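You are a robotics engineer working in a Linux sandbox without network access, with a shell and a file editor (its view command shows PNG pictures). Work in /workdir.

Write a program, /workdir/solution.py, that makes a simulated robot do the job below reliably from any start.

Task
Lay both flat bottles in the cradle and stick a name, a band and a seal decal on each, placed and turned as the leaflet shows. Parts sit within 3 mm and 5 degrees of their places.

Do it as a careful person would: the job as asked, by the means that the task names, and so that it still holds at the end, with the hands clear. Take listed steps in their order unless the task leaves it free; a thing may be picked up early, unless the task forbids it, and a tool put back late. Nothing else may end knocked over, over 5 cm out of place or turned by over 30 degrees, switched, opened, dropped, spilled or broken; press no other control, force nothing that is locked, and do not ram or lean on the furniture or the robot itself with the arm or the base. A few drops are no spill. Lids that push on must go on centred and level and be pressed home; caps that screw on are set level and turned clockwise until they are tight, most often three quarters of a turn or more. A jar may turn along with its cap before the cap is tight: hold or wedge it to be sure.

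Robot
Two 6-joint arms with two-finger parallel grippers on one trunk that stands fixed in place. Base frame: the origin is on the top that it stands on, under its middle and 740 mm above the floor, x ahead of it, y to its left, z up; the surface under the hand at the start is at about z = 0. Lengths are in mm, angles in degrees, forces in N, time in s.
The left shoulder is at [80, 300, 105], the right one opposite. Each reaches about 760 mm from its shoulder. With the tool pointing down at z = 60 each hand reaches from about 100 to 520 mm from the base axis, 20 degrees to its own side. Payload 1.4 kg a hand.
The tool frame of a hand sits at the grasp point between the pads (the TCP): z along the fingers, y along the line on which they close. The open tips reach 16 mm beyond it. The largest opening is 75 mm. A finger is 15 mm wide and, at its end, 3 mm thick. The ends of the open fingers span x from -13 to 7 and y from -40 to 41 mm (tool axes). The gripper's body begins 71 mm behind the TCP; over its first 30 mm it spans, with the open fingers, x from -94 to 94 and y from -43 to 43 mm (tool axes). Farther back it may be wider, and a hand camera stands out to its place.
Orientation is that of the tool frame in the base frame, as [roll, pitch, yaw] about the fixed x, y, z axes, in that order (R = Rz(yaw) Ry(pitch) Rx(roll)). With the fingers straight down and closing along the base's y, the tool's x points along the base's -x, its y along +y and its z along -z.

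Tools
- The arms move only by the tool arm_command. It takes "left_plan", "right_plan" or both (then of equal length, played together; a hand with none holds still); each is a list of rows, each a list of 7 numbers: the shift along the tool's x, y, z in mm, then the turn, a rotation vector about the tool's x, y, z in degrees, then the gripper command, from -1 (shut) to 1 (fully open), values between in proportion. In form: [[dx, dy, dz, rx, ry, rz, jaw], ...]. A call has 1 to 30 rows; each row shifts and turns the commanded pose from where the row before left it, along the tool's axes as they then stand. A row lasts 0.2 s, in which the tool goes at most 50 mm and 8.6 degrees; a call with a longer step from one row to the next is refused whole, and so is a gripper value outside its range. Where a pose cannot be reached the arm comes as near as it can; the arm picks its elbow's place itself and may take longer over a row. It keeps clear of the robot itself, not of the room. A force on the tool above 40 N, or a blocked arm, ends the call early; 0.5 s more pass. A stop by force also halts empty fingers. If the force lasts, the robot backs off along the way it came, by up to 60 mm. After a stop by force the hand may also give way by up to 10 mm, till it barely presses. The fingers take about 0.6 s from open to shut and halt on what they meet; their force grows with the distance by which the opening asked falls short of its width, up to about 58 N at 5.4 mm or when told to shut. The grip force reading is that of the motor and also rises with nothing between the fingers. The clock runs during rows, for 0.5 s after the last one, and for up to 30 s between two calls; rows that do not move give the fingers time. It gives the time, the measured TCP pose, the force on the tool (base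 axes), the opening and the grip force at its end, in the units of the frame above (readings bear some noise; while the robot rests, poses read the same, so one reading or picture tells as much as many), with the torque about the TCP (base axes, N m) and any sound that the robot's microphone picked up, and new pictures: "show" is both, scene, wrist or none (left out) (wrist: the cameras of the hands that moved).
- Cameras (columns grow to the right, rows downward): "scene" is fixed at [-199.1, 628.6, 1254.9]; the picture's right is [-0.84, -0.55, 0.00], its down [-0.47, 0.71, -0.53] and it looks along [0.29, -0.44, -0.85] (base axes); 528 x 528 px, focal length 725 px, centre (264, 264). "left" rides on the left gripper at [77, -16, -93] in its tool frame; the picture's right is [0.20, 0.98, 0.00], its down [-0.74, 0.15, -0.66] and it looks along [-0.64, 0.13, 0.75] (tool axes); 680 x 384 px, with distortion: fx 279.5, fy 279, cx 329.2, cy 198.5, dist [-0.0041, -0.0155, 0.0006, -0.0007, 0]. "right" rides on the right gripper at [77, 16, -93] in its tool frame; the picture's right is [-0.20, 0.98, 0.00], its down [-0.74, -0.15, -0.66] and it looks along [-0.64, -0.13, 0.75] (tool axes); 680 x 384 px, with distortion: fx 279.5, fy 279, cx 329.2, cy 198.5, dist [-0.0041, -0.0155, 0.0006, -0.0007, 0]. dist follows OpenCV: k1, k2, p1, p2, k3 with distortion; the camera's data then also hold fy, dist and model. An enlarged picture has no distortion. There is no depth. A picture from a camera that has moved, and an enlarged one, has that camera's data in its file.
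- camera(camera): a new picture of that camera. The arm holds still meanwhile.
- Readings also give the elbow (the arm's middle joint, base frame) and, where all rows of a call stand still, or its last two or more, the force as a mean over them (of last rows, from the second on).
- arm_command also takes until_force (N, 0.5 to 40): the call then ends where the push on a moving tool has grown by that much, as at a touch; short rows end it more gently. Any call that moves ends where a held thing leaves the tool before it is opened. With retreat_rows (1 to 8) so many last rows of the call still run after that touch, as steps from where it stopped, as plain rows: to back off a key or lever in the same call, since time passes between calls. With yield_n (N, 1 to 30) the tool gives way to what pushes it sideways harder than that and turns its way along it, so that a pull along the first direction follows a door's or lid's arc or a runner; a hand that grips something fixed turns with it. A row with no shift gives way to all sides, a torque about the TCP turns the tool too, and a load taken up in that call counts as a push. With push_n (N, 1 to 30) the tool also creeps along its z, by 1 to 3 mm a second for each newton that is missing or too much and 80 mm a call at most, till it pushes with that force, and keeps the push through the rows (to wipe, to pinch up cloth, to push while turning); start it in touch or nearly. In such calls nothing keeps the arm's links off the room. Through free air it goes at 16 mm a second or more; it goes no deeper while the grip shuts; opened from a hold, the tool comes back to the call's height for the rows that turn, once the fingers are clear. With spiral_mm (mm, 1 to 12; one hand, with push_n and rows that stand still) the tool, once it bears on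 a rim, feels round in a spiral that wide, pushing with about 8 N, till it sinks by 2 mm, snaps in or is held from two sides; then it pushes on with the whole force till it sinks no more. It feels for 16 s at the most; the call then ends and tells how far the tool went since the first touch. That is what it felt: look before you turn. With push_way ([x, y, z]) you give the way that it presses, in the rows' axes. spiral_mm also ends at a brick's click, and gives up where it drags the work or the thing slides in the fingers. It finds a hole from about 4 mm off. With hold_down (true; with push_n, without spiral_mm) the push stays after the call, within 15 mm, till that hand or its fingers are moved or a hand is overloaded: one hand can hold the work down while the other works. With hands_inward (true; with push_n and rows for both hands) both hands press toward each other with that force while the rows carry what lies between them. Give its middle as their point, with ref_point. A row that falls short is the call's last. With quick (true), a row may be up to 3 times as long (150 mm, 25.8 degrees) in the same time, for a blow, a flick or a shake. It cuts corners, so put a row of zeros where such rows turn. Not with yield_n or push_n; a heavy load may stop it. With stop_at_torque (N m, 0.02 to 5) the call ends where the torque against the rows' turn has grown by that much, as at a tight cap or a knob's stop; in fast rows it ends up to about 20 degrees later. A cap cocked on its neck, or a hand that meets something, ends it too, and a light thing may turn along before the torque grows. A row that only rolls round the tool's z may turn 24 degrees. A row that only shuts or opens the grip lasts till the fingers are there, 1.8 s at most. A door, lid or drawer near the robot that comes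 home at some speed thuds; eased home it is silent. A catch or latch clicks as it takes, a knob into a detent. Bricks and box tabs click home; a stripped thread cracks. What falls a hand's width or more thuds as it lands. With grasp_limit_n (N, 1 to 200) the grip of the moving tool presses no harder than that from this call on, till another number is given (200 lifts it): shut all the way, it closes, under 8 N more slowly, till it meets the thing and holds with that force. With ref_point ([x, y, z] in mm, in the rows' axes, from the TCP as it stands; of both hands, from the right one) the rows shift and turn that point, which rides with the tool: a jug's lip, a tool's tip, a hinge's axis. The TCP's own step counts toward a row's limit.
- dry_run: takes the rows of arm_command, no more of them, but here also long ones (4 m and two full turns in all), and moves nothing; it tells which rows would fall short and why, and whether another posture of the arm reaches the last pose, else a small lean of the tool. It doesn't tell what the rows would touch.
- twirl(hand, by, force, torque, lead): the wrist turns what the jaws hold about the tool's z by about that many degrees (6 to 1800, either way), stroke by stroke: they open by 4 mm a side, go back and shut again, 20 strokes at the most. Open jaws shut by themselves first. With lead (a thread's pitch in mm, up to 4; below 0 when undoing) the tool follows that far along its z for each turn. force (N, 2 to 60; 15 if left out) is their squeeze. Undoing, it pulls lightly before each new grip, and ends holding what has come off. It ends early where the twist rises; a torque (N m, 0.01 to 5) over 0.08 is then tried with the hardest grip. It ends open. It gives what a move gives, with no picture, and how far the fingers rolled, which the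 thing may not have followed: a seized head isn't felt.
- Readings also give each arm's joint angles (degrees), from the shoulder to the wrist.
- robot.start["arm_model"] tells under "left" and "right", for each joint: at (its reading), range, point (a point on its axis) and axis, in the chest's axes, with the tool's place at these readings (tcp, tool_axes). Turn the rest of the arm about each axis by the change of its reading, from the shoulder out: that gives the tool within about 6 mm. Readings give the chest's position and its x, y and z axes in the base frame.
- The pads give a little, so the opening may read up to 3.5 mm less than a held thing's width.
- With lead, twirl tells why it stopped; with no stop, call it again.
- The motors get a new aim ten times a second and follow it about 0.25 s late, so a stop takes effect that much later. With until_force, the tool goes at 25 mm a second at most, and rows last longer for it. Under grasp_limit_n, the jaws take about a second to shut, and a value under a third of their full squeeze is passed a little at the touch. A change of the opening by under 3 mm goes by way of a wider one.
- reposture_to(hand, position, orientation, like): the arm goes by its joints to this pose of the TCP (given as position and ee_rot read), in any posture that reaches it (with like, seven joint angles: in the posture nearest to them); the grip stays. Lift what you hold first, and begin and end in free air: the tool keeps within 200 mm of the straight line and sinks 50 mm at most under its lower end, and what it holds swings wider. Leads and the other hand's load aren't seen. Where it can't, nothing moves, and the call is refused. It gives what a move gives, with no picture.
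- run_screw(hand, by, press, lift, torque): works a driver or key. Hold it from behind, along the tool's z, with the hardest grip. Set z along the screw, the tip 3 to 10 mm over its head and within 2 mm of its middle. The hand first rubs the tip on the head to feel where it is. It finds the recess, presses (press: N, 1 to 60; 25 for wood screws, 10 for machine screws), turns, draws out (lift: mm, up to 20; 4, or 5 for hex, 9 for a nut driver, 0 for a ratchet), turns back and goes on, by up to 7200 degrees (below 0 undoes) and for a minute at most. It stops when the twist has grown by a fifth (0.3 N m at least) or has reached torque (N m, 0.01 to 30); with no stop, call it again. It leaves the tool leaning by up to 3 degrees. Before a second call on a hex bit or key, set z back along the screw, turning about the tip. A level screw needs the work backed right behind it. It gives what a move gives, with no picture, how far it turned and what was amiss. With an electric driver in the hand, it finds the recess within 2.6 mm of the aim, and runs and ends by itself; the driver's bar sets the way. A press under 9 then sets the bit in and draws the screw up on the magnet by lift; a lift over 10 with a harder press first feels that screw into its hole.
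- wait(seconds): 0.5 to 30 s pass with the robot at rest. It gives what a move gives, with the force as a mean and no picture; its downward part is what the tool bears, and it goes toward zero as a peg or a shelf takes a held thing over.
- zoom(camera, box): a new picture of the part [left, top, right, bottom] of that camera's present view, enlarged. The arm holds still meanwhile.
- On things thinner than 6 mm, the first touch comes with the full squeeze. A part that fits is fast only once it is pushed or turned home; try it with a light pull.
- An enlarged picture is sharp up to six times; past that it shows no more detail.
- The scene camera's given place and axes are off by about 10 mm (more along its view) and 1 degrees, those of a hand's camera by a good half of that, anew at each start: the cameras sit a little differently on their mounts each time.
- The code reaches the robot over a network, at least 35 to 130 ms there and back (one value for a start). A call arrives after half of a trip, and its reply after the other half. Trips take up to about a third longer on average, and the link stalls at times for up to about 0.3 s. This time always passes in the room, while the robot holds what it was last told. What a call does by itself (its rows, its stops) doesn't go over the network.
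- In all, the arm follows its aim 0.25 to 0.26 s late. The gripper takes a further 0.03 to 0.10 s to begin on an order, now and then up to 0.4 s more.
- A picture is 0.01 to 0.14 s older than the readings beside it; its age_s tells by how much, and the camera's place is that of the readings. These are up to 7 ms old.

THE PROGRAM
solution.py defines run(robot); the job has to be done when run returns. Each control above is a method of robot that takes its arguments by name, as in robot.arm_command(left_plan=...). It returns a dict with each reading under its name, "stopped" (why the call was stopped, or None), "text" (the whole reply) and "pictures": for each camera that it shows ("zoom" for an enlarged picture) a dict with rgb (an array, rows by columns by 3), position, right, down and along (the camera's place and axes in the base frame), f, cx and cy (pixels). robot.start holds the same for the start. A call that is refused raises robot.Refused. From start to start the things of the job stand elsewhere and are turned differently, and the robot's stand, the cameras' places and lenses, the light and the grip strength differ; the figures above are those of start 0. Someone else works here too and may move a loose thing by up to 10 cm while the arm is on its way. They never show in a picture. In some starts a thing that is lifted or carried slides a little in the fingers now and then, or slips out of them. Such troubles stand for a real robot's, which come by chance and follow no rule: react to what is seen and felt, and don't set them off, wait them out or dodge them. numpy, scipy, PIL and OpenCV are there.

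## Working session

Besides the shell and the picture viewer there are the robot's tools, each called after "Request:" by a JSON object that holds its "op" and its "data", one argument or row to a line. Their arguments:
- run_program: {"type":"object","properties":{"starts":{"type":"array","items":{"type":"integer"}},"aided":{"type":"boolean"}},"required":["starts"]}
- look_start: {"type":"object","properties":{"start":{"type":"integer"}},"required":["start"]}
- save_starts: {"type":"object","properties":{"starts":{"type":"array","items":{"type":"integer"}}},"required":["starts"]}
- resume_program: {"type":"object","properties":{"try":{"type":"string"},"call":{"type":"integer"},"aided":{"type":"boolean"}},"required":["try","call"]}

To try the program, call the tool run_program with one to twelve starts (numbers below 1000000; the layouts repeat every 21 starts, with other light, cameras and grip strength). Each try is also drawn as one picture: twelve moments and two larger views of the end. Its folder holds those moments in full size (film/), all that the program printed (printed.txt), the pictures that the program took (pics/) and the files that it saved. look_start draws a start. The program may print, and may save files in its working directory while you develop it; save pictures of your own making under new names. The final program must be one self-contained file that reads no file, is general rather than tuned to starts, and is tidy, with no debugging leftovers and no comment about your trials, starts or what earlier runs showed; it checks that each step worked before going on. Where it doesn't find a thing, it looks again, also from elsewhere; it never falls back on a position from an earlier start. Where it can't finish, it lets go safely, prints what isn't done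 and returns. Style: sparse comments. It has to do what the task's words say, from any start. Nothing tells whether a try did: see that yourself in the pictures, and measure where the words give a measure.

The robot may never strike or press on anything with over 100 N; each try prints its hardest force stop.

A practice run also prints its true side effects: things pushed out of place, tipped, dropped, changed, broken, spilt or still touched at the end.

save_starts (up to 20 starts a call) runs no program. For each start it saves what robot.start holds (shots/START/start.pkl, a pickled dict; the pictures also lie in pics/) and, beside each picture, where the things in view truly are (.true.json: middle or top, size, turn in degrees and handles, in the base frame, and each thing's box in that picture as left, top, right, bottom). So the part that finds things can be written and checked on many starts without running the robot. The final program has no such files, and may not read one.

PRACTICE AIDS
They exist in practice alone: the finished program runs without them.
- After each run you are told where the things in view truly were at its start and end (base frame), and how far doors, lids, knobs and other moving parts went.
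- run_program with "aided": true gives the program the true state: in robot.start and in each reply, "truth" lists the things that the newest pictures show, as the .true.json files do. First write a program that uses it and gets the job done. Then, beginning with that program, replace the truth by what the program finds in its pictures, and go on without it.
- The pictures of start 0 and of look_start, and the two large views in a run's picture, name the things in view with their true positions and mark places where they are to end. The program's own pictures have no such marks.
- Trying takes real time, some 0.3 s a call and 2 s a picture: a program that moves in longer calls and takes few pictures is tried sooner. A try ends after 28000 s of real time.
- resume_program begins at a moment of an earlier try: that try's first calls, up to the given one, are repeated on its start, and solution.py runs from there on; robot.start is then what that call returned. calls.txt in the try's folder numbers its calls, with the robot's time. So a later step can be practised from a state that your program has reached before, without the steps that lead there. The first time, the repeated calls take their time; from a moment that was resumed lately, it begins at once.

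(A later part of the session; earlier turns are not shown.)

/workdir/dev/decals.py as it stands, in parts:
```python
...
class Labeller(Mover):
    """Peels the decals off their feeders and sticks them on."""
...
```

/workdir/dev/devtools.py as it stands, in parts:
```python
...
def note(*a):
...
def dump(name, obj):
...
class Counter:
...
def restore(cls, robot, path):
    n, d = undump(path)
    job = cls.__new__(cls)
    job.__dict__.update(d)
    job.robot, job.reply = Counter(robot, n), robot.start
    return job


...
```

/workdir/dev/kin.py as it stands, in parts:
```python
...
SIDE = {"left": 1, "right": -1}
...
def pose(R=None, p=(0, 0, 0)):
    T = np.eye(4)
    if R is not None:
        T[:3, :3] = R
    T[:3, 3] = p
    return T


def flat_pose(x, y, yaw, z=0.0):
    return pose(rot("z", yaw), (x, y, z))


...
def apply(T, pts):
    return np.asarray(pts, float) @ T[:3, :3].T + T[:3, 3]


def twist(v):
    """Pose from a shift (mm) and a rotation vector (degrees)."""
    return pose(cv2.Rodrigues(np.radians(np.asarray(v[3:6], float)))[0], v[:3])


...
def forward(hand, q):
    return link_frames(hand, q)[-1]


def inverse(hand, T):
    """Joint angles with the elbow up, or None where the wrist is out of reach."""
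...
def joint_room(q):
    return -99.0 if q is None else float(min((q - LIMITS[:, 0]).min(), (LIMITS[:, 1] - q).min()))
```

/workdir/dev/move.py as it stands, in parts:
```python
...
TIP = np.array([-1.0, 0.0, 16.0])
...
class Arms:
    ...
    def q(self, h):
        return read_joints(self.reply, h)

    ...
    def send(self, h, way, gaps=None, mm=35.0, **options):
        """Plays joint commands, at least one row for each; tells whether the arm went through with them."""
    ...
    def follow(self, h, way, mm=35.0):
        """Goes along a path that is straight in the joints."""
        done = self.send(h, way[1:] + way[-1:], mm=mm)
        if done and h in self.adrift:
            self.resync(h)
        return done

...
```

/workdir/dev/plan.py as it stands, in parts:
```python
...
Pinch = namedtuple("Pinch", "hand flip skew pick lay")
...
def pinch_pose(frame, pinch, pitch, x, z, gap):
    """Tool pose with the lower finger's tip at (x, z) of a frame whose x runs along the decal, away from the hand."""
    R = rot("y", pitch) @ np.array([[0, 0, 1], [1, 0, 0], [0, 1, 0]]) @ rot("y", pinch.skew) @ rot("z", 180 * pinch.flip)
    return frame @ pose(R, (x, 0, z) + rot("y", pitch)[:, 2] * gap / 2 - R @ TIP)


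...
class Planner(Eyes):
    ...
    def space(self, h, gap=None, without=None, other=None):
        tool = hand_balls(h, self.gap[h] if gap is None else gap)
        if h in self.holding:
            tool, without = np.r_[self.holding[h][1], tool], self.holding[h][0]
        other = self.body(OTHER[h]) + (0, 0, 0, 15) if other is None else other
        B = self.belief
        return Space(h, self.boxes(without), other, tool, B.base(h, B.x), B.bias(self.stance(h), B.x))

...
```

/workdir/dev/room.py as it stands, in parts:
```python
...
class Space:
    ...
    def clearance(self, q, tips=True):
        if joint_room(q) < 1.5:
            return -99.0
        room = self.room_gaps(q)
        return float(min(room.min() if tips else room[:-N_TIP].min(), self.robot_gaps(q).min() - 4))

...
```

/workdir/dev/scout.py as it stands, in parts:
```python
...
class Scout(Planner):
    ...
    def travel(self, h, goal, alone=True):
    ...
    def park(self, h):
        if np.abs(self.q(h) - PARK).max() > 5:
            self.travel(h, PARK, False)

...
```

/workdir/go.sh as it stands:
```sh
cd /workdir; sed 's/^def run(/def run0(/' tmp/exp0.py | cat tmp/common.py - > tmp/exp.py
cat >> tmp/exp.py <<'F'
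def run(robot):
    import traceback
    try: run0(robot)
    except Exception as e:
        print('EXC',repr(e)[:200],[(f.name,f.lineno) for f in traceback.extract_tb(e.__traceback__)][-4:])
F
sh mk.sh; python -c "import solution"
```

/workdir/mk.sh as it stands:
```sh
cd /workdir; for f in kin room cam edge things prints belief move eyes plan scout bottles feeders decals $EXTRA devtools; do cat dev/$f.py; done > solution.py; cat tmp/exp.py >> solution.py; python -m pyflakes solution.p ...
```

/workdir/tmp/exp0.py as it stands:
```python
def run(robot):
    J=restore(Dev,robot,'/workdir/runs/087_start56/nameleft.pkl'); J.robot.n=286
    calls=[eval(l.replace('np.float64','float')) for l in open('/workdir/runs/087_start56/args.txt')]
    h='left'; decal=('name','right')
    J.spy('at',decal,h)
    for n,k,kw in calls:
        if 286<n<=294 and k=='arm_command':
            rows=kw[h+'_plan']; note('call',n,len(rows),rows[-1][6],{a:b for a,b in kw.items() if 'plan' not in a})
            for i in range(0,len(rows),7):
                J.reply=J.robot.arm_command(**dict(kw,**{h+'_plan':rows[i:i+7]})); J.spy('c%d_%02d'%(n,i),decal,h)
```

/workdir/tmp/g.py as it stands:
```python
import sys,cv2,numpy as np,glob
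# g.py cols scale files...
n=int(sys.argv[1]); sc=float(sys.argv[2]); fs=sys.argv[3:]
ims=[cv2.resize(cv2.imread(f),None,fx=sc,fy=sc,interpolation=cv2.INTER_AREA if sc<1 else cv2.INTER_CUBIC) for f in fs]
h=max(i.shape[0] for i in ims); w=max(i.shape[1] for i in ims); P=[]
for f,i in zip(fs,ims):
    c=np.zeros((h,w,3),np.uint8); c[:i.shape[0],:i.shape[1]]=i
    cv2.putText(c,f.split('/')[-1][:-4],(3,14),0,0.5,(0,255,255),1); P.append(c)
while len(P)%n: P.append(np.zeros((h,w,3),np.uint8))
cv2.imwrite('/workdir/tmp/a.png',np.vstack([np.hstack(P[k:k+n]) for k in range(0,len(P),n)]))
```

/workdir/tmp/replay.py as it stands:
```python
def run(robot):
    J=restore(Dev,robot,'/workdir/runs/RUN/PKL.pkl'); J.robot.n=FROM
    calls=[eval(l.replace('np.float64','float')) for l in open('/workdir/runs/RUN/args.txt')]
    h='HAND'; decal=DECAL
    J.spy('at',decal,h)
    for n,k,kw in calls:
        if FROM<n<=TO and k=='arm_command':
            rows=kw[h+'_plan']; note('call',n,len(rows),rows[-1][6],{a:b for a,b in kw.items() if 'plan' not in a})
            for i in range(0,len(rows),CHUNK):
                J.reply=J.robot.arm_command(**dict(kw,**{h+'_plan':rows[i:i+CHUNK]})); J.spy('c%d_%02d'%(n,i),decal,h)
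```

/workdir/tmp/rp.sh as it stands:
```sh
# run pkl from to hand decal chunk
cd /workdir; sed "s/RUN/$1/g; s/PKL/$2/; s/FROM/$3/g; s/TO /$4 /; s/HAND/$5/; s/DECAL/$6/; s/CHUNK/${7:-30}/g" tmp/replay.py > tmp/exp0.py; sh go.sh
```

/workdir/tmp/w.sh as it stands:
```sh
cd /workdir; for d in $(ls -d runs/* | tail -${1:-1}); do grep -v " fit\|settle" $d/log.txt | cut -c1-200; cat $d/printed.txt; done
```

Request:
{"op": "resume_program", "data": {
  "try": "087_start56",
  "call": 286,
  "aided": true
}}

```text
start 56: the program ran to its end; ended at 504 s after 21 calls; force stops 0; side effects: dc name is still touched; picture: runs/089_start56/film.png
truly, at the start (base frame, mm): flat red bottle middle [120.0, 464.0, 17.0], turned -109.0 degrees; band decal middle [297.0, 292.0, 75.0], turned -1.0 degrees; name decal middle [302.0, 251.0, 75.0], turned -91.0 degrees; blue seal decal middle [295.0, 206.0, 75.0], turned -1.0 degrees; flat red bottle middle [324.0, -354.0, 17.0], turned -92.0 degrees; band decal middle [209.0, -145.0, 75.0], turned -13.0 degrees; name decal middle [206.0, -186.0, 75.0], turned -103.0 degrees; green seal decal middle [190.0, -229.0, 75.0], turned -13.0 degrees; decal feeder middle [334.0, 247.0, 38.0], turned -91.0 degrees; name decal carton middle [560.0, -290.0, 35.0], turned -87.0 degrees; decal feeder middle [237.0, -196.0, 38.0], turned -103.0 degrees; seal decal carton middle [550.0, -465.0, 35.0], turned -95.0 degrees; leaflet middle [507.0, 36.0, 133.0], turned -89.0 degrees; decal squeegee middle [315.0, 40.0, 30.0], turned -90.0 degrees
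truly, at the end (base frame, mm): flat red bottle middle [167.0, 108.0, 43.0], turned -90.0 degrees; band decal middle [297.0, 292.0, 75.0], turned -1.0 degrees; name decal middle [147.0, 109.0, 60.0], turned -90.0 degrees; blue seal decal middle [295.0, 206.0, 75.0], turned -1.0 degrees; flat red bottle middle [168.0, -28.0, 43.0], turned -90.0 degrees; band decal middle [279.0, -104.0, 75.0], turned -31.0 degrees; name decal middle [268.0, -143.0, 112.0], turned -121.0 degrees; green seal decal middle [234.0, -178.0, 75.0], turned -31.0 degrees; decal feeder middle [289.0, -162.0, 38.0], turned -121.0 degrees; decal squeegee middle [315.0, 40.0, 30.0], turned -90.0 degrees; leaflet middle [507.0, 36.0, 133.0], turned -89.0 degrees; name decal carton middle [560.0, -290.0, 35.0], turned -87.0 degrees; seal decal carton middle [550.0, -465.0, 35.0], turned -95.0 degrees; decal feeder middle [334.0, 247.0, 38.0], turned -91.0 degrees; orange roller middle [295.0, -868.0, 20.0], turned 0.0 degrees; heel stop middle [165.0, -855.0, 39.0], turned -94.0 degrees
```

```bash
cd /workdir && sh tmp/w.sh 1; d=$(ls -d runs/* | tail -1); python tmp/g.py 3 0.6 $d/ov/*spy*
```

```text
287 spy at ([262, -142, 75], -121.0, 0) gap 11.0 tip [ 233.7 -133.3   73.2] F [0.2, 0.1, -1.1]
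287 call 287 5 -0.6945673919498588 {}
289 spy c287_00 ([262, -142, 76], -121.0, 0) gap 11.0 tip [ 238.1 -135.3   75.3] F [-0.7, 1.4, -0.1]
289 call 288 2 -0.6945673919498588 {}
291 spy c288_00 ([262, -142, 76], -121.0, 0) gap 11.0 tip [ 239.1 -136.2   73.9] F [-0.3, 1.0, 0.2]
291 call 289 7 -0.6945673919498588 {}
293 spy c289_00 ([263, -143, 80], -121.0, 0) gap 11.0 tip [ 241.5 -136.5   81.5] F [-0.5, 0.3, -0.3]
293 call 290 5 -0.6945673919498588 {}
295 spy c290_00 ([264, -143, 82], -121.0, 0) gap 11.0 tip [ 242.6 -138.9   86.2] F [-1.5, 1.1, -0.6]
295 call 291 2 -0.6945673919498588 {}
297 spy c291_00 ([265, -144, 83], -121.0, 0) gap 11.0 tip [ 243.7 -140.5   87.8] F [-0.1, -0.4, 0.6]
297 call 292 1 -1.0 {'grasp_limit_n': 6}
299 spy c292_00 ([268, -145, 84], -121.0, 7) gap 0.0 tip [ 243.6 -140.2   87.4] F [-0.3, 0.6, -0.6]
299 call 293 1 -1.0 {'grasp_limit_n': 200}
301 spy c293_00 ([268, -145, 84], -121.0, 7) gap 0.0 tip [ 243.6 -140.2   87.4] F [0.0, 0.5, 0.6]
301 call 294 18 -1.0 {}
303 spy c294_00 ([268, -144, 93], -121.0, 34) gap 0.0 tip [ 246.  -140.8  105.5] F [-1.0, 1.0, -1.5]
305 spy c294_07 ([268, -143, 104], -121.0, 52) gap 0.0 tip [ 250.3 -141.6  121.7] F [0.2, -0.4, -0.8]
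307 spy c294_14 ([268, -143, 112], -121.0, 52) gap 0.0 tip [ 250.2 -142.1  129.8] F [-0.2, -0.1, -0.9]
```

View /workdir/tmp/a.png

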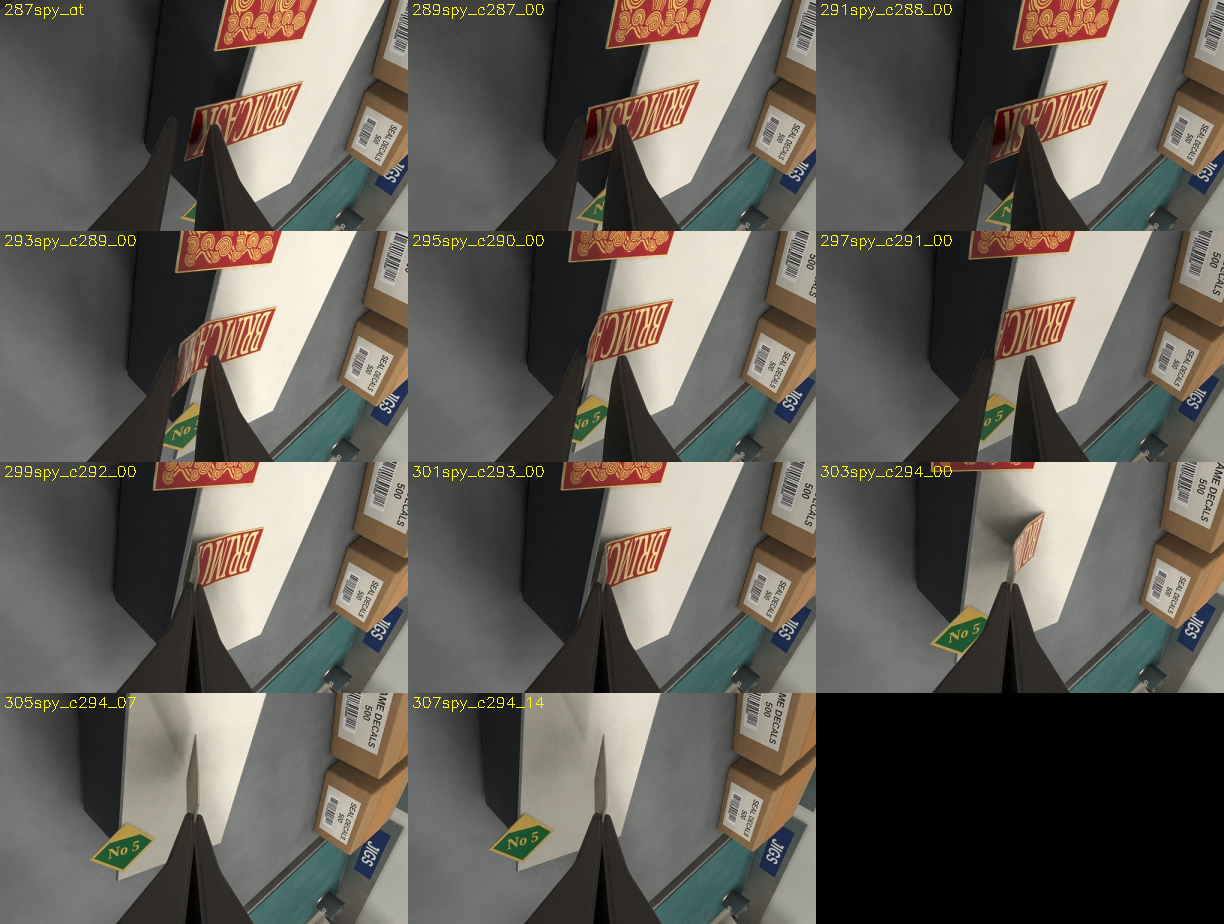

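```bash
cd /workdir && sh tmp/rp.sh 087_start56 nameleft 293 294 left "('name','right')" 30
```

```text
(no output)
```

Request:
{"op": "resume_program", "data": {
  "try": "087_start56",
  "call": 293,
  "aided": true
}}

```text
start 56: the program ran to its end; ended at 502 s after 3 calls; force stops 0; side effects: none; picture: runs/090_start56/film.png
truly, at the start (base frame, mm): flat red bottle middle [120.0, 464.0, 17.0], turned -109.0 degrees; band decal middle [297.0, 292.0, 75.0], turned -1.0 degrees; name decal middle [302.0, 251.0, 75.0], turned -91.0 degrees; blue seal decal middle [295.0, 206.0, 75.0], turned -1.0 degrees; flat red bottle middle [324.0, -354.0, 17.0], turned -92.0 degrees; band decal middle [209.0, -145.0, 75.0], turned -13.0 degrees; name decal middle [206.0, -186.0, 75.0], turned -103.0 degrees; green seal decal middle [190.0, -229.0, 75.0], turned -13.0 degrees; decal feeder middle [334.0, 247.0, 38.0], turned -91.0 degrees; name decal carton middle [560.0, -290.0, 35.0], turned -87.0 degrees; decal feeder middle [237.0, -196.0, 38.0], turned -103.0 degrees; seal decal carton middle [550.0, -465.0, 35.0], turned -95.0 degrees; leaflet middle [507.0, 36.0, 133.0], turned -89.0 degrees; decal squeegee middle [315.0, 40.0, 30.0], turned -90.0 degrees
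truly, at the end (base frame, mm): flat red bottle middle [167.0, 108.0, 43.0], turned -90.0 degrees; band decal middle [297.0, 292.0, 75.0], turned -1.0 degrees; name decal middle [147.0, 109.0, 60.0], turned -90.0 degrees; blue seal decal middle [295.0, 206.0, 75.0], turned -1.0 degrees; flat red bottle middle [168.0, -28.0, 43.0], turned -90.0 degrees; band decal middle [279.0, -104.0, 75.0], turned -31.0 degrees; name decal middle [273.0, -150.0, 75.0], turned -123.0 degrees; green seal decal middle [234.0, -178.0, 75.0], turned -31.0 degrees; decal feeder middle [289.0, -162.0, 38.0], turned -121.0 degrees; decal squeegee middle [315.0, 40.0, 30.0], turned -90.0 degrees; leaflet middle [507.0, 36.0, 133.0], turned -89.0 degrees; name decal carton middle [560.0, -290.0, 35.0], turned -87.0 degrees; seal decal carton middle [550.0, -465.0, 35.0], turned -95.0 degrees; decal feeder middle [334.0, 247.0, 38.0], turned -91.0 degrees; orange roller middle [295.0, -868.0, 20.0], turned 0.0 degrees; heel stop middle [165.0, -855.0, 39.0], turned -94.0 degrees
```

```bash
cd /workdir && sh tmp/w.sh 1; d=$(ls -d runs/* | tail -1); python tmp/g.py 3 0.6 $d/ov/*spy*; ls $d $d/film
```

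```text
294 spy at ([273, -150, 75], -123.0, 0) gap 0.0 tip [ 244.2 -140.7   87.5] F [-0.1, -0.3, 0.1]
294 call 294 18 -1.0 {}
296 spy c294_00 ([273, -150, 75], -123.0, 0) gap 0.0 tip [ 249.6 -142.   127.5] F [-0.8, -0.3, -0.8]
runs/090_start56:
args.txt
calls.txt
film
film.png
log.txt
ov
pics
printed.txt
solution.py

runs/090_start56/film:
00_488s.png
01_488s.png
02_488s.png
03_488s.png
04_488s.png
05_488s.png
06_502s.png
07_502s.png
08_502s.png
09_502s.png
10_502s.png
11_502s.png
```

View /workdir/tmp/a.png

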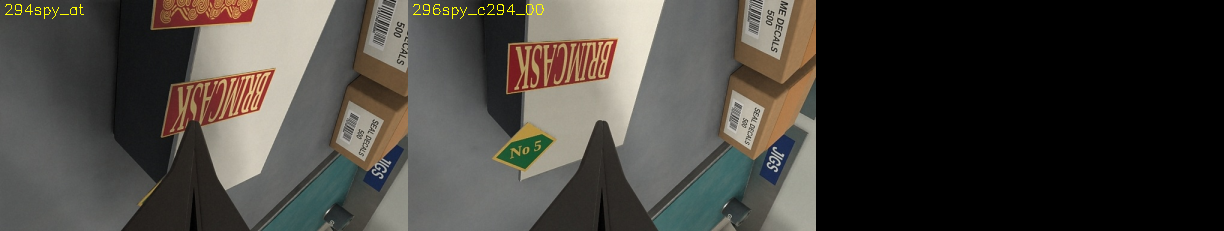

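```bash
cd /workdir && sh tmp/rp.sh 087_start54 sealleft 700 708 left "('seal','right')" 9
```

```text
(no output)
```

Request:
{"op": "resume_program", "data": {
  "try": "087_start54",
  "call": 700,
  "aided": true
}}

```text
start 54: the program ran to its end; ended at 1195 s after 19 calls; force stops 0; side effects: none; picture: runs/091_start54/film.png
truly, at the start (base frame, mm): flat red bottle middle [271.0, 341.0, 17.0], turned -68.0 degrees; band decal middle [255.0, 206.0, 75.0], turned 18.0 degrees; name decal middle [273.0, 169.0, 75.0], turned -72.0 degrees; blue seal decal middle [282.0, 124.0, 75.0], turned 18.0 degrees; flat red bottle middle [115.0, -485.0, 17.0], turned -79.0 degrees; band decal middle [268.0, -185.0, 75.0], turned 9.0 degrees; name decal middle [281.0, -224.0, 75.0], turned -81.0 degrees; green seal decal middle [282.0, -270.0, 75.0], turned 9.0 degrees; decal feeder middle [313.0, -222.0, 38.0], turned -81.0 degrees; decal feeder middle [305.0, 176.0, 38.0], turned -72.0 degrees; name decal carton middle [560.0, -390.0, 35.0], turned -87.0 degrees; decal squeegee middle [315.0, -60.0, 30.0], turned -90.0 degrees; leaflet middle [530.0, -24.0, 133.0], turned -89.0 degrees; seal decal carton middle [550.0, -565.0, 35.0], turned -95.0 degrees
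truly, at the end (base frame, mm): flat red bottle middle [168.0, 9.0, 43.0], turned -90.0 degrees; band decal middle [101.0, 8.0, 60.0], turned -90.0 degrees; name decal middle [148.0, 10.0, 60.0], turned -91.0 degrees; blue seal decal middle [199.0, 8.0, 60.0], turned -90.0 degrees; flat red bottle middle [168.0, -127.0, 43.0], turned -90.0 degrees; band decal middle [98.0, -128.0, 60.0], turned -90.0 degrees; name decal middle [147.0, -128.0, 60.0], turned -90.0 degrees; green seal decal middle [270.0, -227.0, 75.0], turned -35.0 degrees; decal feeder middle [326.0, -215.0, 38.0], turned -125.0 degrees; leaflet middle [530.0, -24.0, 133.0], turned -89.0 degrees; name decal carton middle [560.0, -390.0, 35.0], turned -87.0 degrees; seal decal carton middle [550.0, -565.0, 35.0], turned -95.0 degrees; decal feeder middle [305.0, 176.0, 38.0], turned -72.0 degrees
```

```bash
cd /workdir && sh tmp/w.sh 1 | grep spy; d=$(ls -d runs/* | tail -1); python tmp/g.py 3 0.6 $d/ov/*spy*; awk '$1>=676 && $1<=709' runs/087_start54/log.txt | grep "fit"
```

```text
701 spy at ([271, -228, 72], -35.0, 0) gap 11.6 tip [ 251.5 -226.3   74.8] F [-0.3, -0.9, 0.7]
703 spy c701_00 ([270, -227, 75], -35.0, 0) gap 11.6 tip [ 253.8 -227.2   85.1] F [0.4, 1.7, -0.8]
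705 spy c702_00 ([270, -227, 75], -35.0, 0) gap 11.6 tip [ 254.5 -226.8   85.4] F [-1.6, 3.0, 0.8]
707 spy c703_00 ([270, -227, 75], -35.0, 0) gap 11.6 tip [ 255.7 -226.5   82.2] F [-0.7, 0.1, 0.9]
709 spy c704_00 ([271, -227, 75], -35.0, 0) gap 11.6 tip [ 255.3 -226.4   81. ] F [-0.2, -1.8, 1.0]
711 spy c705_00 ([271, -227, 75], -35.0, 0) gap 11.6 tip [ 255.4 -226.6   81.1] F [0.2, 0.3, 0.2]
713 spy c706_00 ([270, -227, 75], -35.0, 0) gap 0.0 tip [ 255.3 -226.8   81.4] F [0.3, 1.7, -0.6]
715 spy c707_00 ([270, -227, 75], -35.0, 0) gap 0.0 tip [ 255.4 -226.8   81.4] F [-0.5, 1.3, -0.2]
717 spy c708_00 ([270, -227, 75], -35.0, 0) gap 0.0 tip [ 257.9 -229.6  106.8] F [-0.7, 2.3, -1.6]
719 spy c708_09 ([270, -227, 75], -35.0, 0) gap 0.0 tip [ 258.5 -230.   121.2] F [0.0, 1.9, -0.8]
677   fit {('cradle',): [52, 88], ('feeder', 'right'): [136, 145], ('bottle', 'left'): [34, 34], ('bottle', 'right'): [49, 50]} 4.4
684   fit {('feeder', 'right'): [83, 93], ('bottle', 'right'): [51, 54]} 0.5
687   fit {('feeder', 'right'): [85, 92], ('bottle', 'right'): [43, 47]} 2.9
691   fit {('feeder', 'right'): [93, 96], ('bottle', 'right'): [16, 18]} 0.8
```

View /workdir/tmp/a.png

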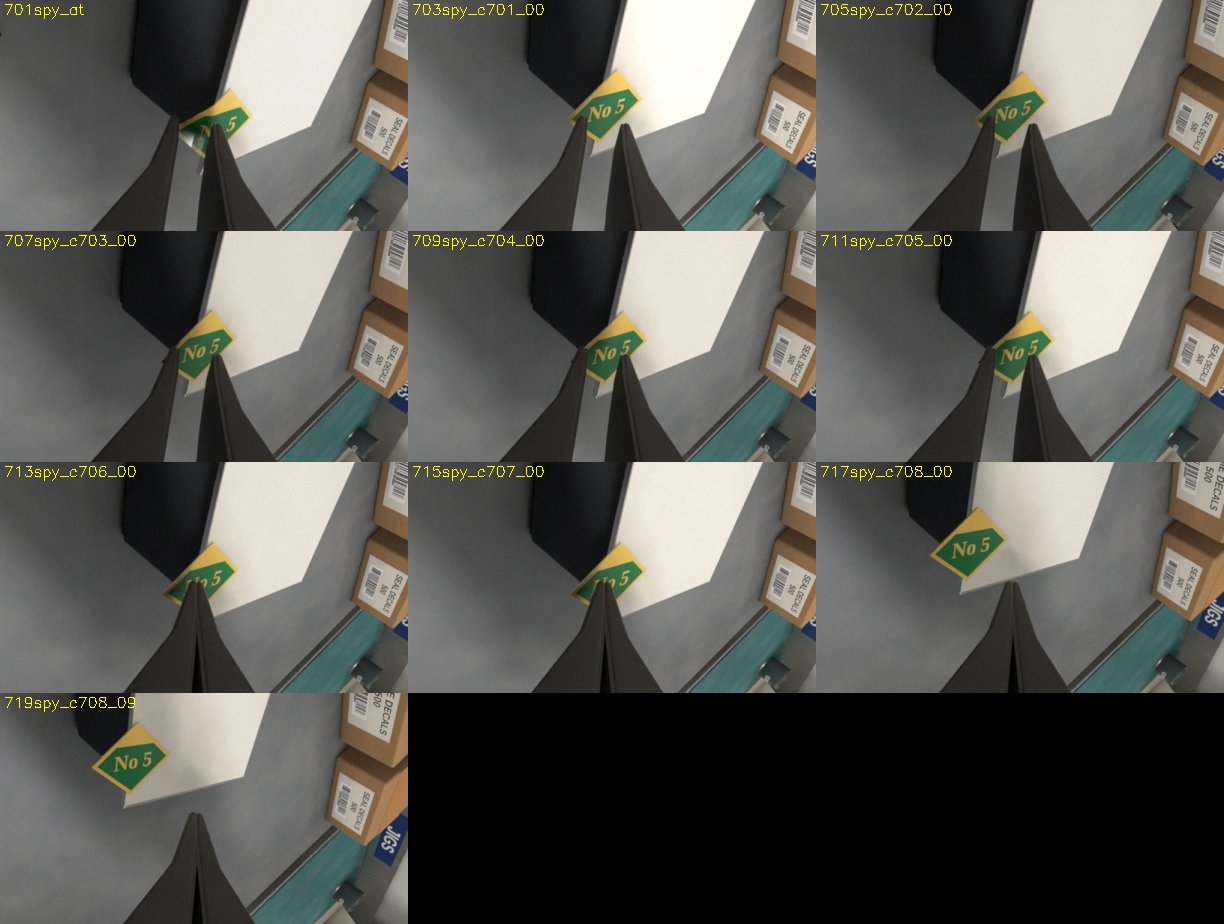

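```bash
cd /workdir && cat > tmp/exp0.py <<'E'
def run(robot):
    J=restore(Dev,robot,'/workdir/runs/087_start54/sealleft.pkl'); J.robot.n=691
    calls=[eval(l.replace('np.float64','float')) for l in open('/workdir/runs/087_start54/args.txt')]
    h='left'
    for n,k,kw in calls:
        if n>708: break
        if k=='reposture_to' and kw['hand']==h: aim=pose(Rotation.from_euler('xyz',kw['orientation'],degrees=True).as_matrix(),kw['position'])
        if k=='arm_command' and h+'_plan' in kw and n>675:
            old=inverse(h,aim)
            for r in kw[h+'_plan']: aim=aim@twist(r[:6])
            if n>691:
                q0=J.q(h); J.reply=J.robot.arm_command(**kw); c=inverse(h,aim)
                note('dcmd',c-old,'dq',J.q(h)-q0,'lag',c-J.q(h),apply(forward(h,J.q(h)),TIP).round(1))
    note(J.q(h))
E
sh go.sh
```

```text
(no output)
```

Request:
{"op": "resume_program", "data": {
  "try": "087_start54",
  "call": 691,
  "aided": true
}}

```text
start 54: the program ran to its end; ended at 1193 s after 17 calls; force stops 0; side effects: dc seal is still touched; picture: runs/092_start54/film.png
truly, at the start (base frame, mm): flat red bottle middle [271.0, 341.0, 17.0], turned -68.0 degrees; band decal middle [255.0, 206.0, 75.0], turned 18.0 degrees; name decal middle [273.0, 169.0, 75.0], turned -72.0 degrees; blue seal decal middle [282.0, 124.0, 75.0], turned 18.0 degrees; flat red bottle middle [115.0, -485.0, 17.0], turned -79.0 degrees; band decal middle [268.0, -185.0, 75.0], turned 9.0 degrees; name decal middle [281.0, -224.0, 75.0], turned -81.0 degrees; green seal decal middle [282.0, -270.0, 75.0], turned 9.0 degrees; decal feeder middle [313.0, -222.0, 38.0], turned -81.0 degrees; decal feeder middle [305.0, 176.0, 38.0], turned -72.0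 degrees; name decal carton middle [560.0, -390.0, 35.0], turned -87.0 degrees; decal squeegee middle [315.0, -60.0, 30.0], turned -90.0 degrees; leaflet middle [530.0, -24.0, 133.0], turned -89.0 degrees; seal decal carton middle [550.0, -565.0, 35.0], turned -95.0 degrees
truly, at the end (base frame, mm): flat red bottle middle [168.0, 9.0, 43.0], turned -90.0 degrees; band decal middle [101.0, 8.0, 60.0], turned -90.0 degrees; name decal middle [148.0, 10.0, 60.0], turned -91.0 degrees; blue seal decal middle [199.0, 8.0, 60.0], turned -90.0 degrees; flat red bottle middle [168.0, -127.0, 43.0], turned -90.0 degrees; band decal middle [98.0, -128.0, 60.0], turned -90.0 degrees; name decal middle [147.0, -128.0, 60.0], turned -90.0 degrees; green seal decal middle [272.0, -230.0, 109.0], turned -35.0 degrees; decal feeder middle [326.0, -215.0, 38.0], turned -124.0 degrees; leaflet middle [530.0, -24.0, 133.0], turned -89.0 degrees; name decal carton middle [560.0, -390.0, 35.0], turned -87.0 degrees; seal decal carton middle [550.0, -565.0, 35.0], turned -95.0 degrees; decal feeder middle [305.0, 176.0, 38.0], turned -72.0 degrees
```

```bash
cd /workdir && cat $(ls -d runs/* | tail -1)/{log,printed}.txt
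```

```text
692 dcmd [-0.79  2.32 -4.48  4.27 -1.64 -0.01] dq [-0.52  1.57 -4.28  3.76 -1.48 -0.39] lag [-0.39  0.98 -0.93  0.18 -0.02 -0.15] [ 261.8 -220.2   85. ]
693 dcmd [ 0.34 -0.94  3.35 -3.43  1.83  0.03] dq [ 0.09 -0.03  1.74 -2.19  1.41  0.07] lag [-0.14  0.06  0.68 -1.06  0.4  -0.2 ] [ 264.4 -219.7   80.8]
694 dcmd [ 0.06 -0.11 -0.09 -0.18 -0.2  -0.46] dq [ 0.01 -0.05  0.18 -0.41  0.01 -0.11] lag [-0.09  0.01  0.42 -0.82  0.19 -0.55] [ 264.6 -220.6   80.9]
695 dcmd [ 0.09 -0.02  0.59 -0.5   0.71  0.43] dq [ 0.03 -0.01  0.43 -0.53  0.25 -0.09] lag [-0.03 -0.01  0.57 -0.8   0.64 -0.03] [ 265.  -220.6   79.7]
696 dcmd [-0.   -0.01 -1.35  0.52 -1.21 -0.  ] dq [-0.02 -0.01 -0.45  0.04 -0.2   0.09] lag [-0.01 -0.   -0.33 -0.32 -0.37 -0.13] [ 264.9 -222.3   82.1]
697 dcmd [ 0.   -0.    0.35 -0.52  0.1   0.6 ] dq [-0.   -0.08  0.01 -0.18 -0.08  0.02] lag [-0.01  0.07  0.01 -0.65 -0.18  0.45] [ 264.8 -223.    82.9]
698 dcmd [ 0.    0.01 -0.01  1.33  0.05 -0.18] dq [0.12 0.04 0.26 0.13 0.06 0.02] lag [-0.12  0.05 -0.26  0.54 -0.19  0.25] [ 263.6 -221.9   80.9]
699 dcmd [ 0.11  0.01 -0.01 -0.04  1.27 -0.1 ] dq [-0.04  0.03  0.04  0.17  0.52 -0.09] lag [ 0.03  0.02 -0.31  0.34  0.57  0.24] [ 265.1 -220.3   81. ]
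700 dcmd [-0.    0.02 -0.03  0.01 -1.55  0.36] dq [ 0.03  0.04 -0.11  0.11 -0.58  0.37] lag [ 0.   -0.   -0.23  0.24 -0.4   0.23] [ 263.3 -221.2   79.9]
701 dcmd [-0.7   1.17 -4.28  4.08 -1.08 -0.  ] dq [-0.41  0.23 -3.69  3.67 -1.08  0.02] lag [-0.3   0.94 -0.83  0.65 -0.41  0.21] [ 264.6 -221.7   92.2]
702 dcmd [-0.07  0.31 -0.61  0.43  0.02 -0.  ] dq [-0.01  0.06 -0.47  0.33 -0.01  0.16] lag [-0.36  1.19 -0.97  0.75 -0.38  0.04] [ 264.6 -222.1   93.8]
703 dcmd [ 0.19 -1.15  3.57 -3.52  1.4  -1.02] dq [ 0.12 -0.07  2.37 -1.96  0.1  -0.41] lag [-0.29  0.11  0.23 -0.81  0.91 -0.57] [ 263.7 -221.    83.8]
704 dcmd [ 0.   -0.08 -0.42  0.59 -1.14 -0.44] dq [-0.    0.03 -0.16  0.16 -0.04 -0.66] lag [-0.29  0.   -0.03 -0.37 -0.19 -0.36] [ 263.9 -221.3   84.4]
705 dcmd [-0.    0.01 -0.06 -0.4   0.11 -0.08] dq [-0.02 -0.07  0.03 -0.09 -0.01 -0.02] lag [-0.27  0.08 -0.12 -0.68 -0.08 -0.42] [ 264.1 -221.5   85. ]
706 dcmd [0. 0. 0. 0. 0. 0.] dq [-0.   -0.   -0.46  0.11  0.64  0.02] lag [-0.26  0.08  0.34 -0.79 -0.72 -0.44] [ 265.8 -221.8   88.7]
707 dcmd [0. 0. 0. 0. 0. 0.] dq [-0.    0.05 -0.1   0.11 -0.   -0.  ] lag [-0.26  0.02  0.44 -0.9  -0.72 -0.44] [ 265.8 -221.7   88.6]
708 dcmd [ -0.6    2.53 -13.35  11.97  -0.62   0.59] dq [ -0.61   1.79 -12.22  10.33  -0.92   0.22] lag [-0.25  0.77 -0.69  0.75 -0.42 -0.07] [ 269.6 -223.6  126.9]
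708 [ 79.88  46.31  48.11  54.19 117.39 -52.87]
```

```bash
cd /workdir && cat > tmp/exp0.py <<'E'
def run(robot):
    import pickle
    J=Labeller(Counter(robot)); rng=np.random.default_rng(int(robot.start['left_position'][0]*10)); out=[]
    for h in SIDE:
        J.follow(h, [J.cmd[h], np.array([J.cmd[h][0], -12, 93, 83, 90, 0])]); J.park(h)
    for h,s in SIDE.items():
        n=0
        while n<14:
            p=(rng.uniform(130,300),s*rng.uniform(-260,300),rng.uniform(130,160))
            T=pinch_pose(flat_pose(*p[:2],rng.uniform(-100,40)*s,p[2]),Pinch(h,rng.integers(2),0,0,0),rng.uniform(35,90),0,0,0)
            q=inverse(h,T)
            if joint_room(q)<8 or J.space(h).clearance(q)<25: continue
            n+=1; J.travel(h,q)
            for k in range(9):
                d=rng.choice([-1,1],6)*rng.uniform(0.2,1.6,6)*(1,1,1.5,1.5,1.5,1.5); a,qa=J.cmd[h],J.q(h); b=q+d; m=rng.choice([1,3,6])
                J.send(h,[a+(b-a)*i/m for i in range(1,m+1)]+[b])
                out.append((h,m,a,qa,J.cmd[h],J.q(h)))
                if k==8:
                    a,qa=J.cmd[h],J.q(h); J.send(h,[a,a]); out.append((h,0,a,qa,J.cmd[h],J.q(h)))
        J.park(h)
    pickle.dump(out,open('fric.pkl','wb'))
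E
sh go.sh
```

```text
(no output)
```

Request:
{"op": "run_program", "data": {
  "starts": [54,56,3],
  "aided": true
}}

```text
start 54: the program ran to its end; ended at 524 s after 316 calls; force stops 0; side effects: none; picture: runs/093_start54/film.png
truly, at the start (base frame, mm): flat red bottle middle [271.0, 341.0, 17.0], turned -68.0 degrees; band decal middle [255.0, 206.0, 75.0], turned 18.0 degrees; name decal middle [273.0, 169.0, 75.0], turned -72.0 degrees; blue seal decal middle [282.0, 124.0, 75.0], turned 18.0 degrees; flat red bottle middle [115.0, -485.0, 17.0], turned -79.0 degrees; band decal middle [268.0, -185.0, 75.0], turned 9.0 degrees; name decal middle [281.0, -224.0, 75.0], turned -81.0 degrees; green seal decal middle [282.0, -270.0, 75.0], turned 9.0 degrees; decal feeder middle [313.0, -222.0, 38.0], turned -81.0 degrees; decal feeder middle [305.0, 176.0, 38.0], turned -72.0 degrees; name decal carton middle [560.0, -390.0, 35.0], turned -87.0 degrees; decal squeegee middle [315.0, -60.0, 30.0], turned -90.0 degrees; leaflet middle [530.0, -24.0, 133.0], turned -89.0 degrees; seal decal carton middle [550.0, -565.0, 35.0], turned -95.0 degrees
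truly, at the end (base frame, mm): flat red bottle middle [271.0, 341.0, 17.0], turned -68.0 degrees; flat red bottle middle [115.0, -485.0, 17.0], turned -79.0 degrees; band decal middle [268.0, -185.0, 75.0], turned 9.0 degrees; name decal middle [281.0, -224.0, 75.0], turned -81.0 degrees; green seal decal middle [282.0, -270.0, 75.0], turned 9.0 degrees; decal feeder middle [313.0, -222.0, 38.0], turned -81.0 degrees; seal decal carton middle [550.0, -565.0, 35.0], turned -95.0 degrees; name decal carton middle [560.0, -390.0, 35.0], turned -87.0 degrees; decal feeder middle [305.0, 176.0, 38.0], turned -72.0 degrees

start 56: the program ran to its end; ended at 509 s after 317 calls; force stops 0; side effects: none; picture: runs/093_start56/film.png
truly, at the start (base frame, mm): flat red bottle middle [120.0, 464.0, 17.0], turned -109.0 degrees; band decal middle [297.0, 292.0, 75.0], turned -1.0 degrees; name decal middle [302.0, 251.0, 75.0], turned -91.0 degrees; blue seal decal middle [295.0, 206.0, 75.0], turned -1.0 degrees; flat red bottle middle [324.0, -354.0, 17.0], turned -92.0 degrees; band decal middle [209.0, -145.0, 75.0], turned -13.0 degrees; name decal middle [206.0, -186.0, 75.0], turned -103.0 degrees; green seal decal middle [190.0, -229.0, 75.0], turned -13.0 degrees; decal feeder middle [334.0, 247.0, 38.0], turned -91.0 degrees; name decal carton middle [560.0, -290.0, 35.0], turned -87.0 degrees; decal feeder middle [237.0, -196.0, 38.0], turned -103.0 degrees; seal decal carton middle [550.0, -465.0, 35.0], turned -95.0 degrees; leaflet middle [507.0, 36.0, 133.0], turned -89.0 degrees; decal squeegee middle [315.0, 40.0, 30.0], turned -90.0 degrees
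truly, at the end (base frame, mm): flat red bottle middle [120.0, 464.0, 17.0], turned -109.0 degrees; band decal middle [297.0, 292.0, 75.0], turned -1.0 degrees; name decal middle [302.0, 251.0, 75.0], turned -91.0 degrees; blue seal decal middle [295.0, 206.0, 75.0], turned -1.0 degrees; flat red bottle middle [324.0, -354.0, 17.0], turned -92.0 degrees; band decal middle [209.0, -145.0, 75.0], turned -13.0 degrees; name decal middle [206.0, -186.0, 75.0], turned -103.0 degrees; green seal decal middle [190.0, -229.0, 75.0], turned -13.0 degrees; decal feeder middle [334.0, 247.0, 38.0], turned -91.0 degrees; decal feeder middle [237.0, -196.0, 38.0], turned -103.0 degrees; seal decal carton middle [550.0, -465.0, 35.0], turned -95.0 degrees; orange roller middle [295.0, -868.0, 20.0], turned 0.0 degrees; heel stop middle [165.0, -855.0, 39.0], turned -94.0 degrees

start 3: the program ran to its end; ended at 524 s after 318 calls; force stops 0; side effects: none; picture: runs/093_start3/film.png
truly, at the start (base frame, mm): flat red bottle middle [280.0, 294.0, 17.0], turned -98.0 degrees; band decal middle [129.0, 201.0, 75.0], turned 9.0 degrees; name decal middle [142.0, 161.0, 75.0], turned -81.0 degrees; blue seal decal middle [143.0, 116.0, 75.0], turned 9.0 degrees; flat red bottle middle [299.0, -386.0, 17.0], turned -103.0 degrees; band decal middle [274.0, -153.0, 75.0], turned -24.0 degrees; name decal middle [263.0, -193.0, 75.0], turned -114.0 degrees; green seal decal middle [239.0, -231.0, 75.0], turned -24.0 degrees; decal feeder middle [291.0, -209.0, 38.0], turned -114.0 degrees; name decal carton middle [560.0, -390.0, 35.0], turned -87.0 degrees; decal feeder middle [174.0, 163.0, 38.0], turned -81.0 degrees; decal squeegee middle [315.0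, -60.0, 30.0], turned -90.0 degrees; leaflet middle [502.0, -46.0, 133.0], turned -86.0 degrees; seal decal carton middle [550.0, -565.0, 35.0], turned -95.0 degrees
truly, at the end (base frame, mm): flat red bottle middle [280.0, 294.0, 17.0], turned -98.0 degrees; flat red bottle middle [299.0, -386.0, 17.0], turned -103.0 degrees; band decal middle [274.0, -153.0, 75.0], turned -24.0 degrees; name decal middle [263.0, -193.0, 75.0], turned -114.0 degrees; green seal decal middle [239.0, -231.0, 75.0], turned -24.0 degrees; decal feeder middle [291.0, -209.0, 38.0], turned -114.0 degrees; seal decal carton middle [550.0, -565.0, 35.0], turned -95.0 degrees; name decal carton middle [560.0, -390.0, 35.0], turned -87.0 degrees; decal feeder middle [174.0, 163.0, 38.0], turned -81.0 degrees
```

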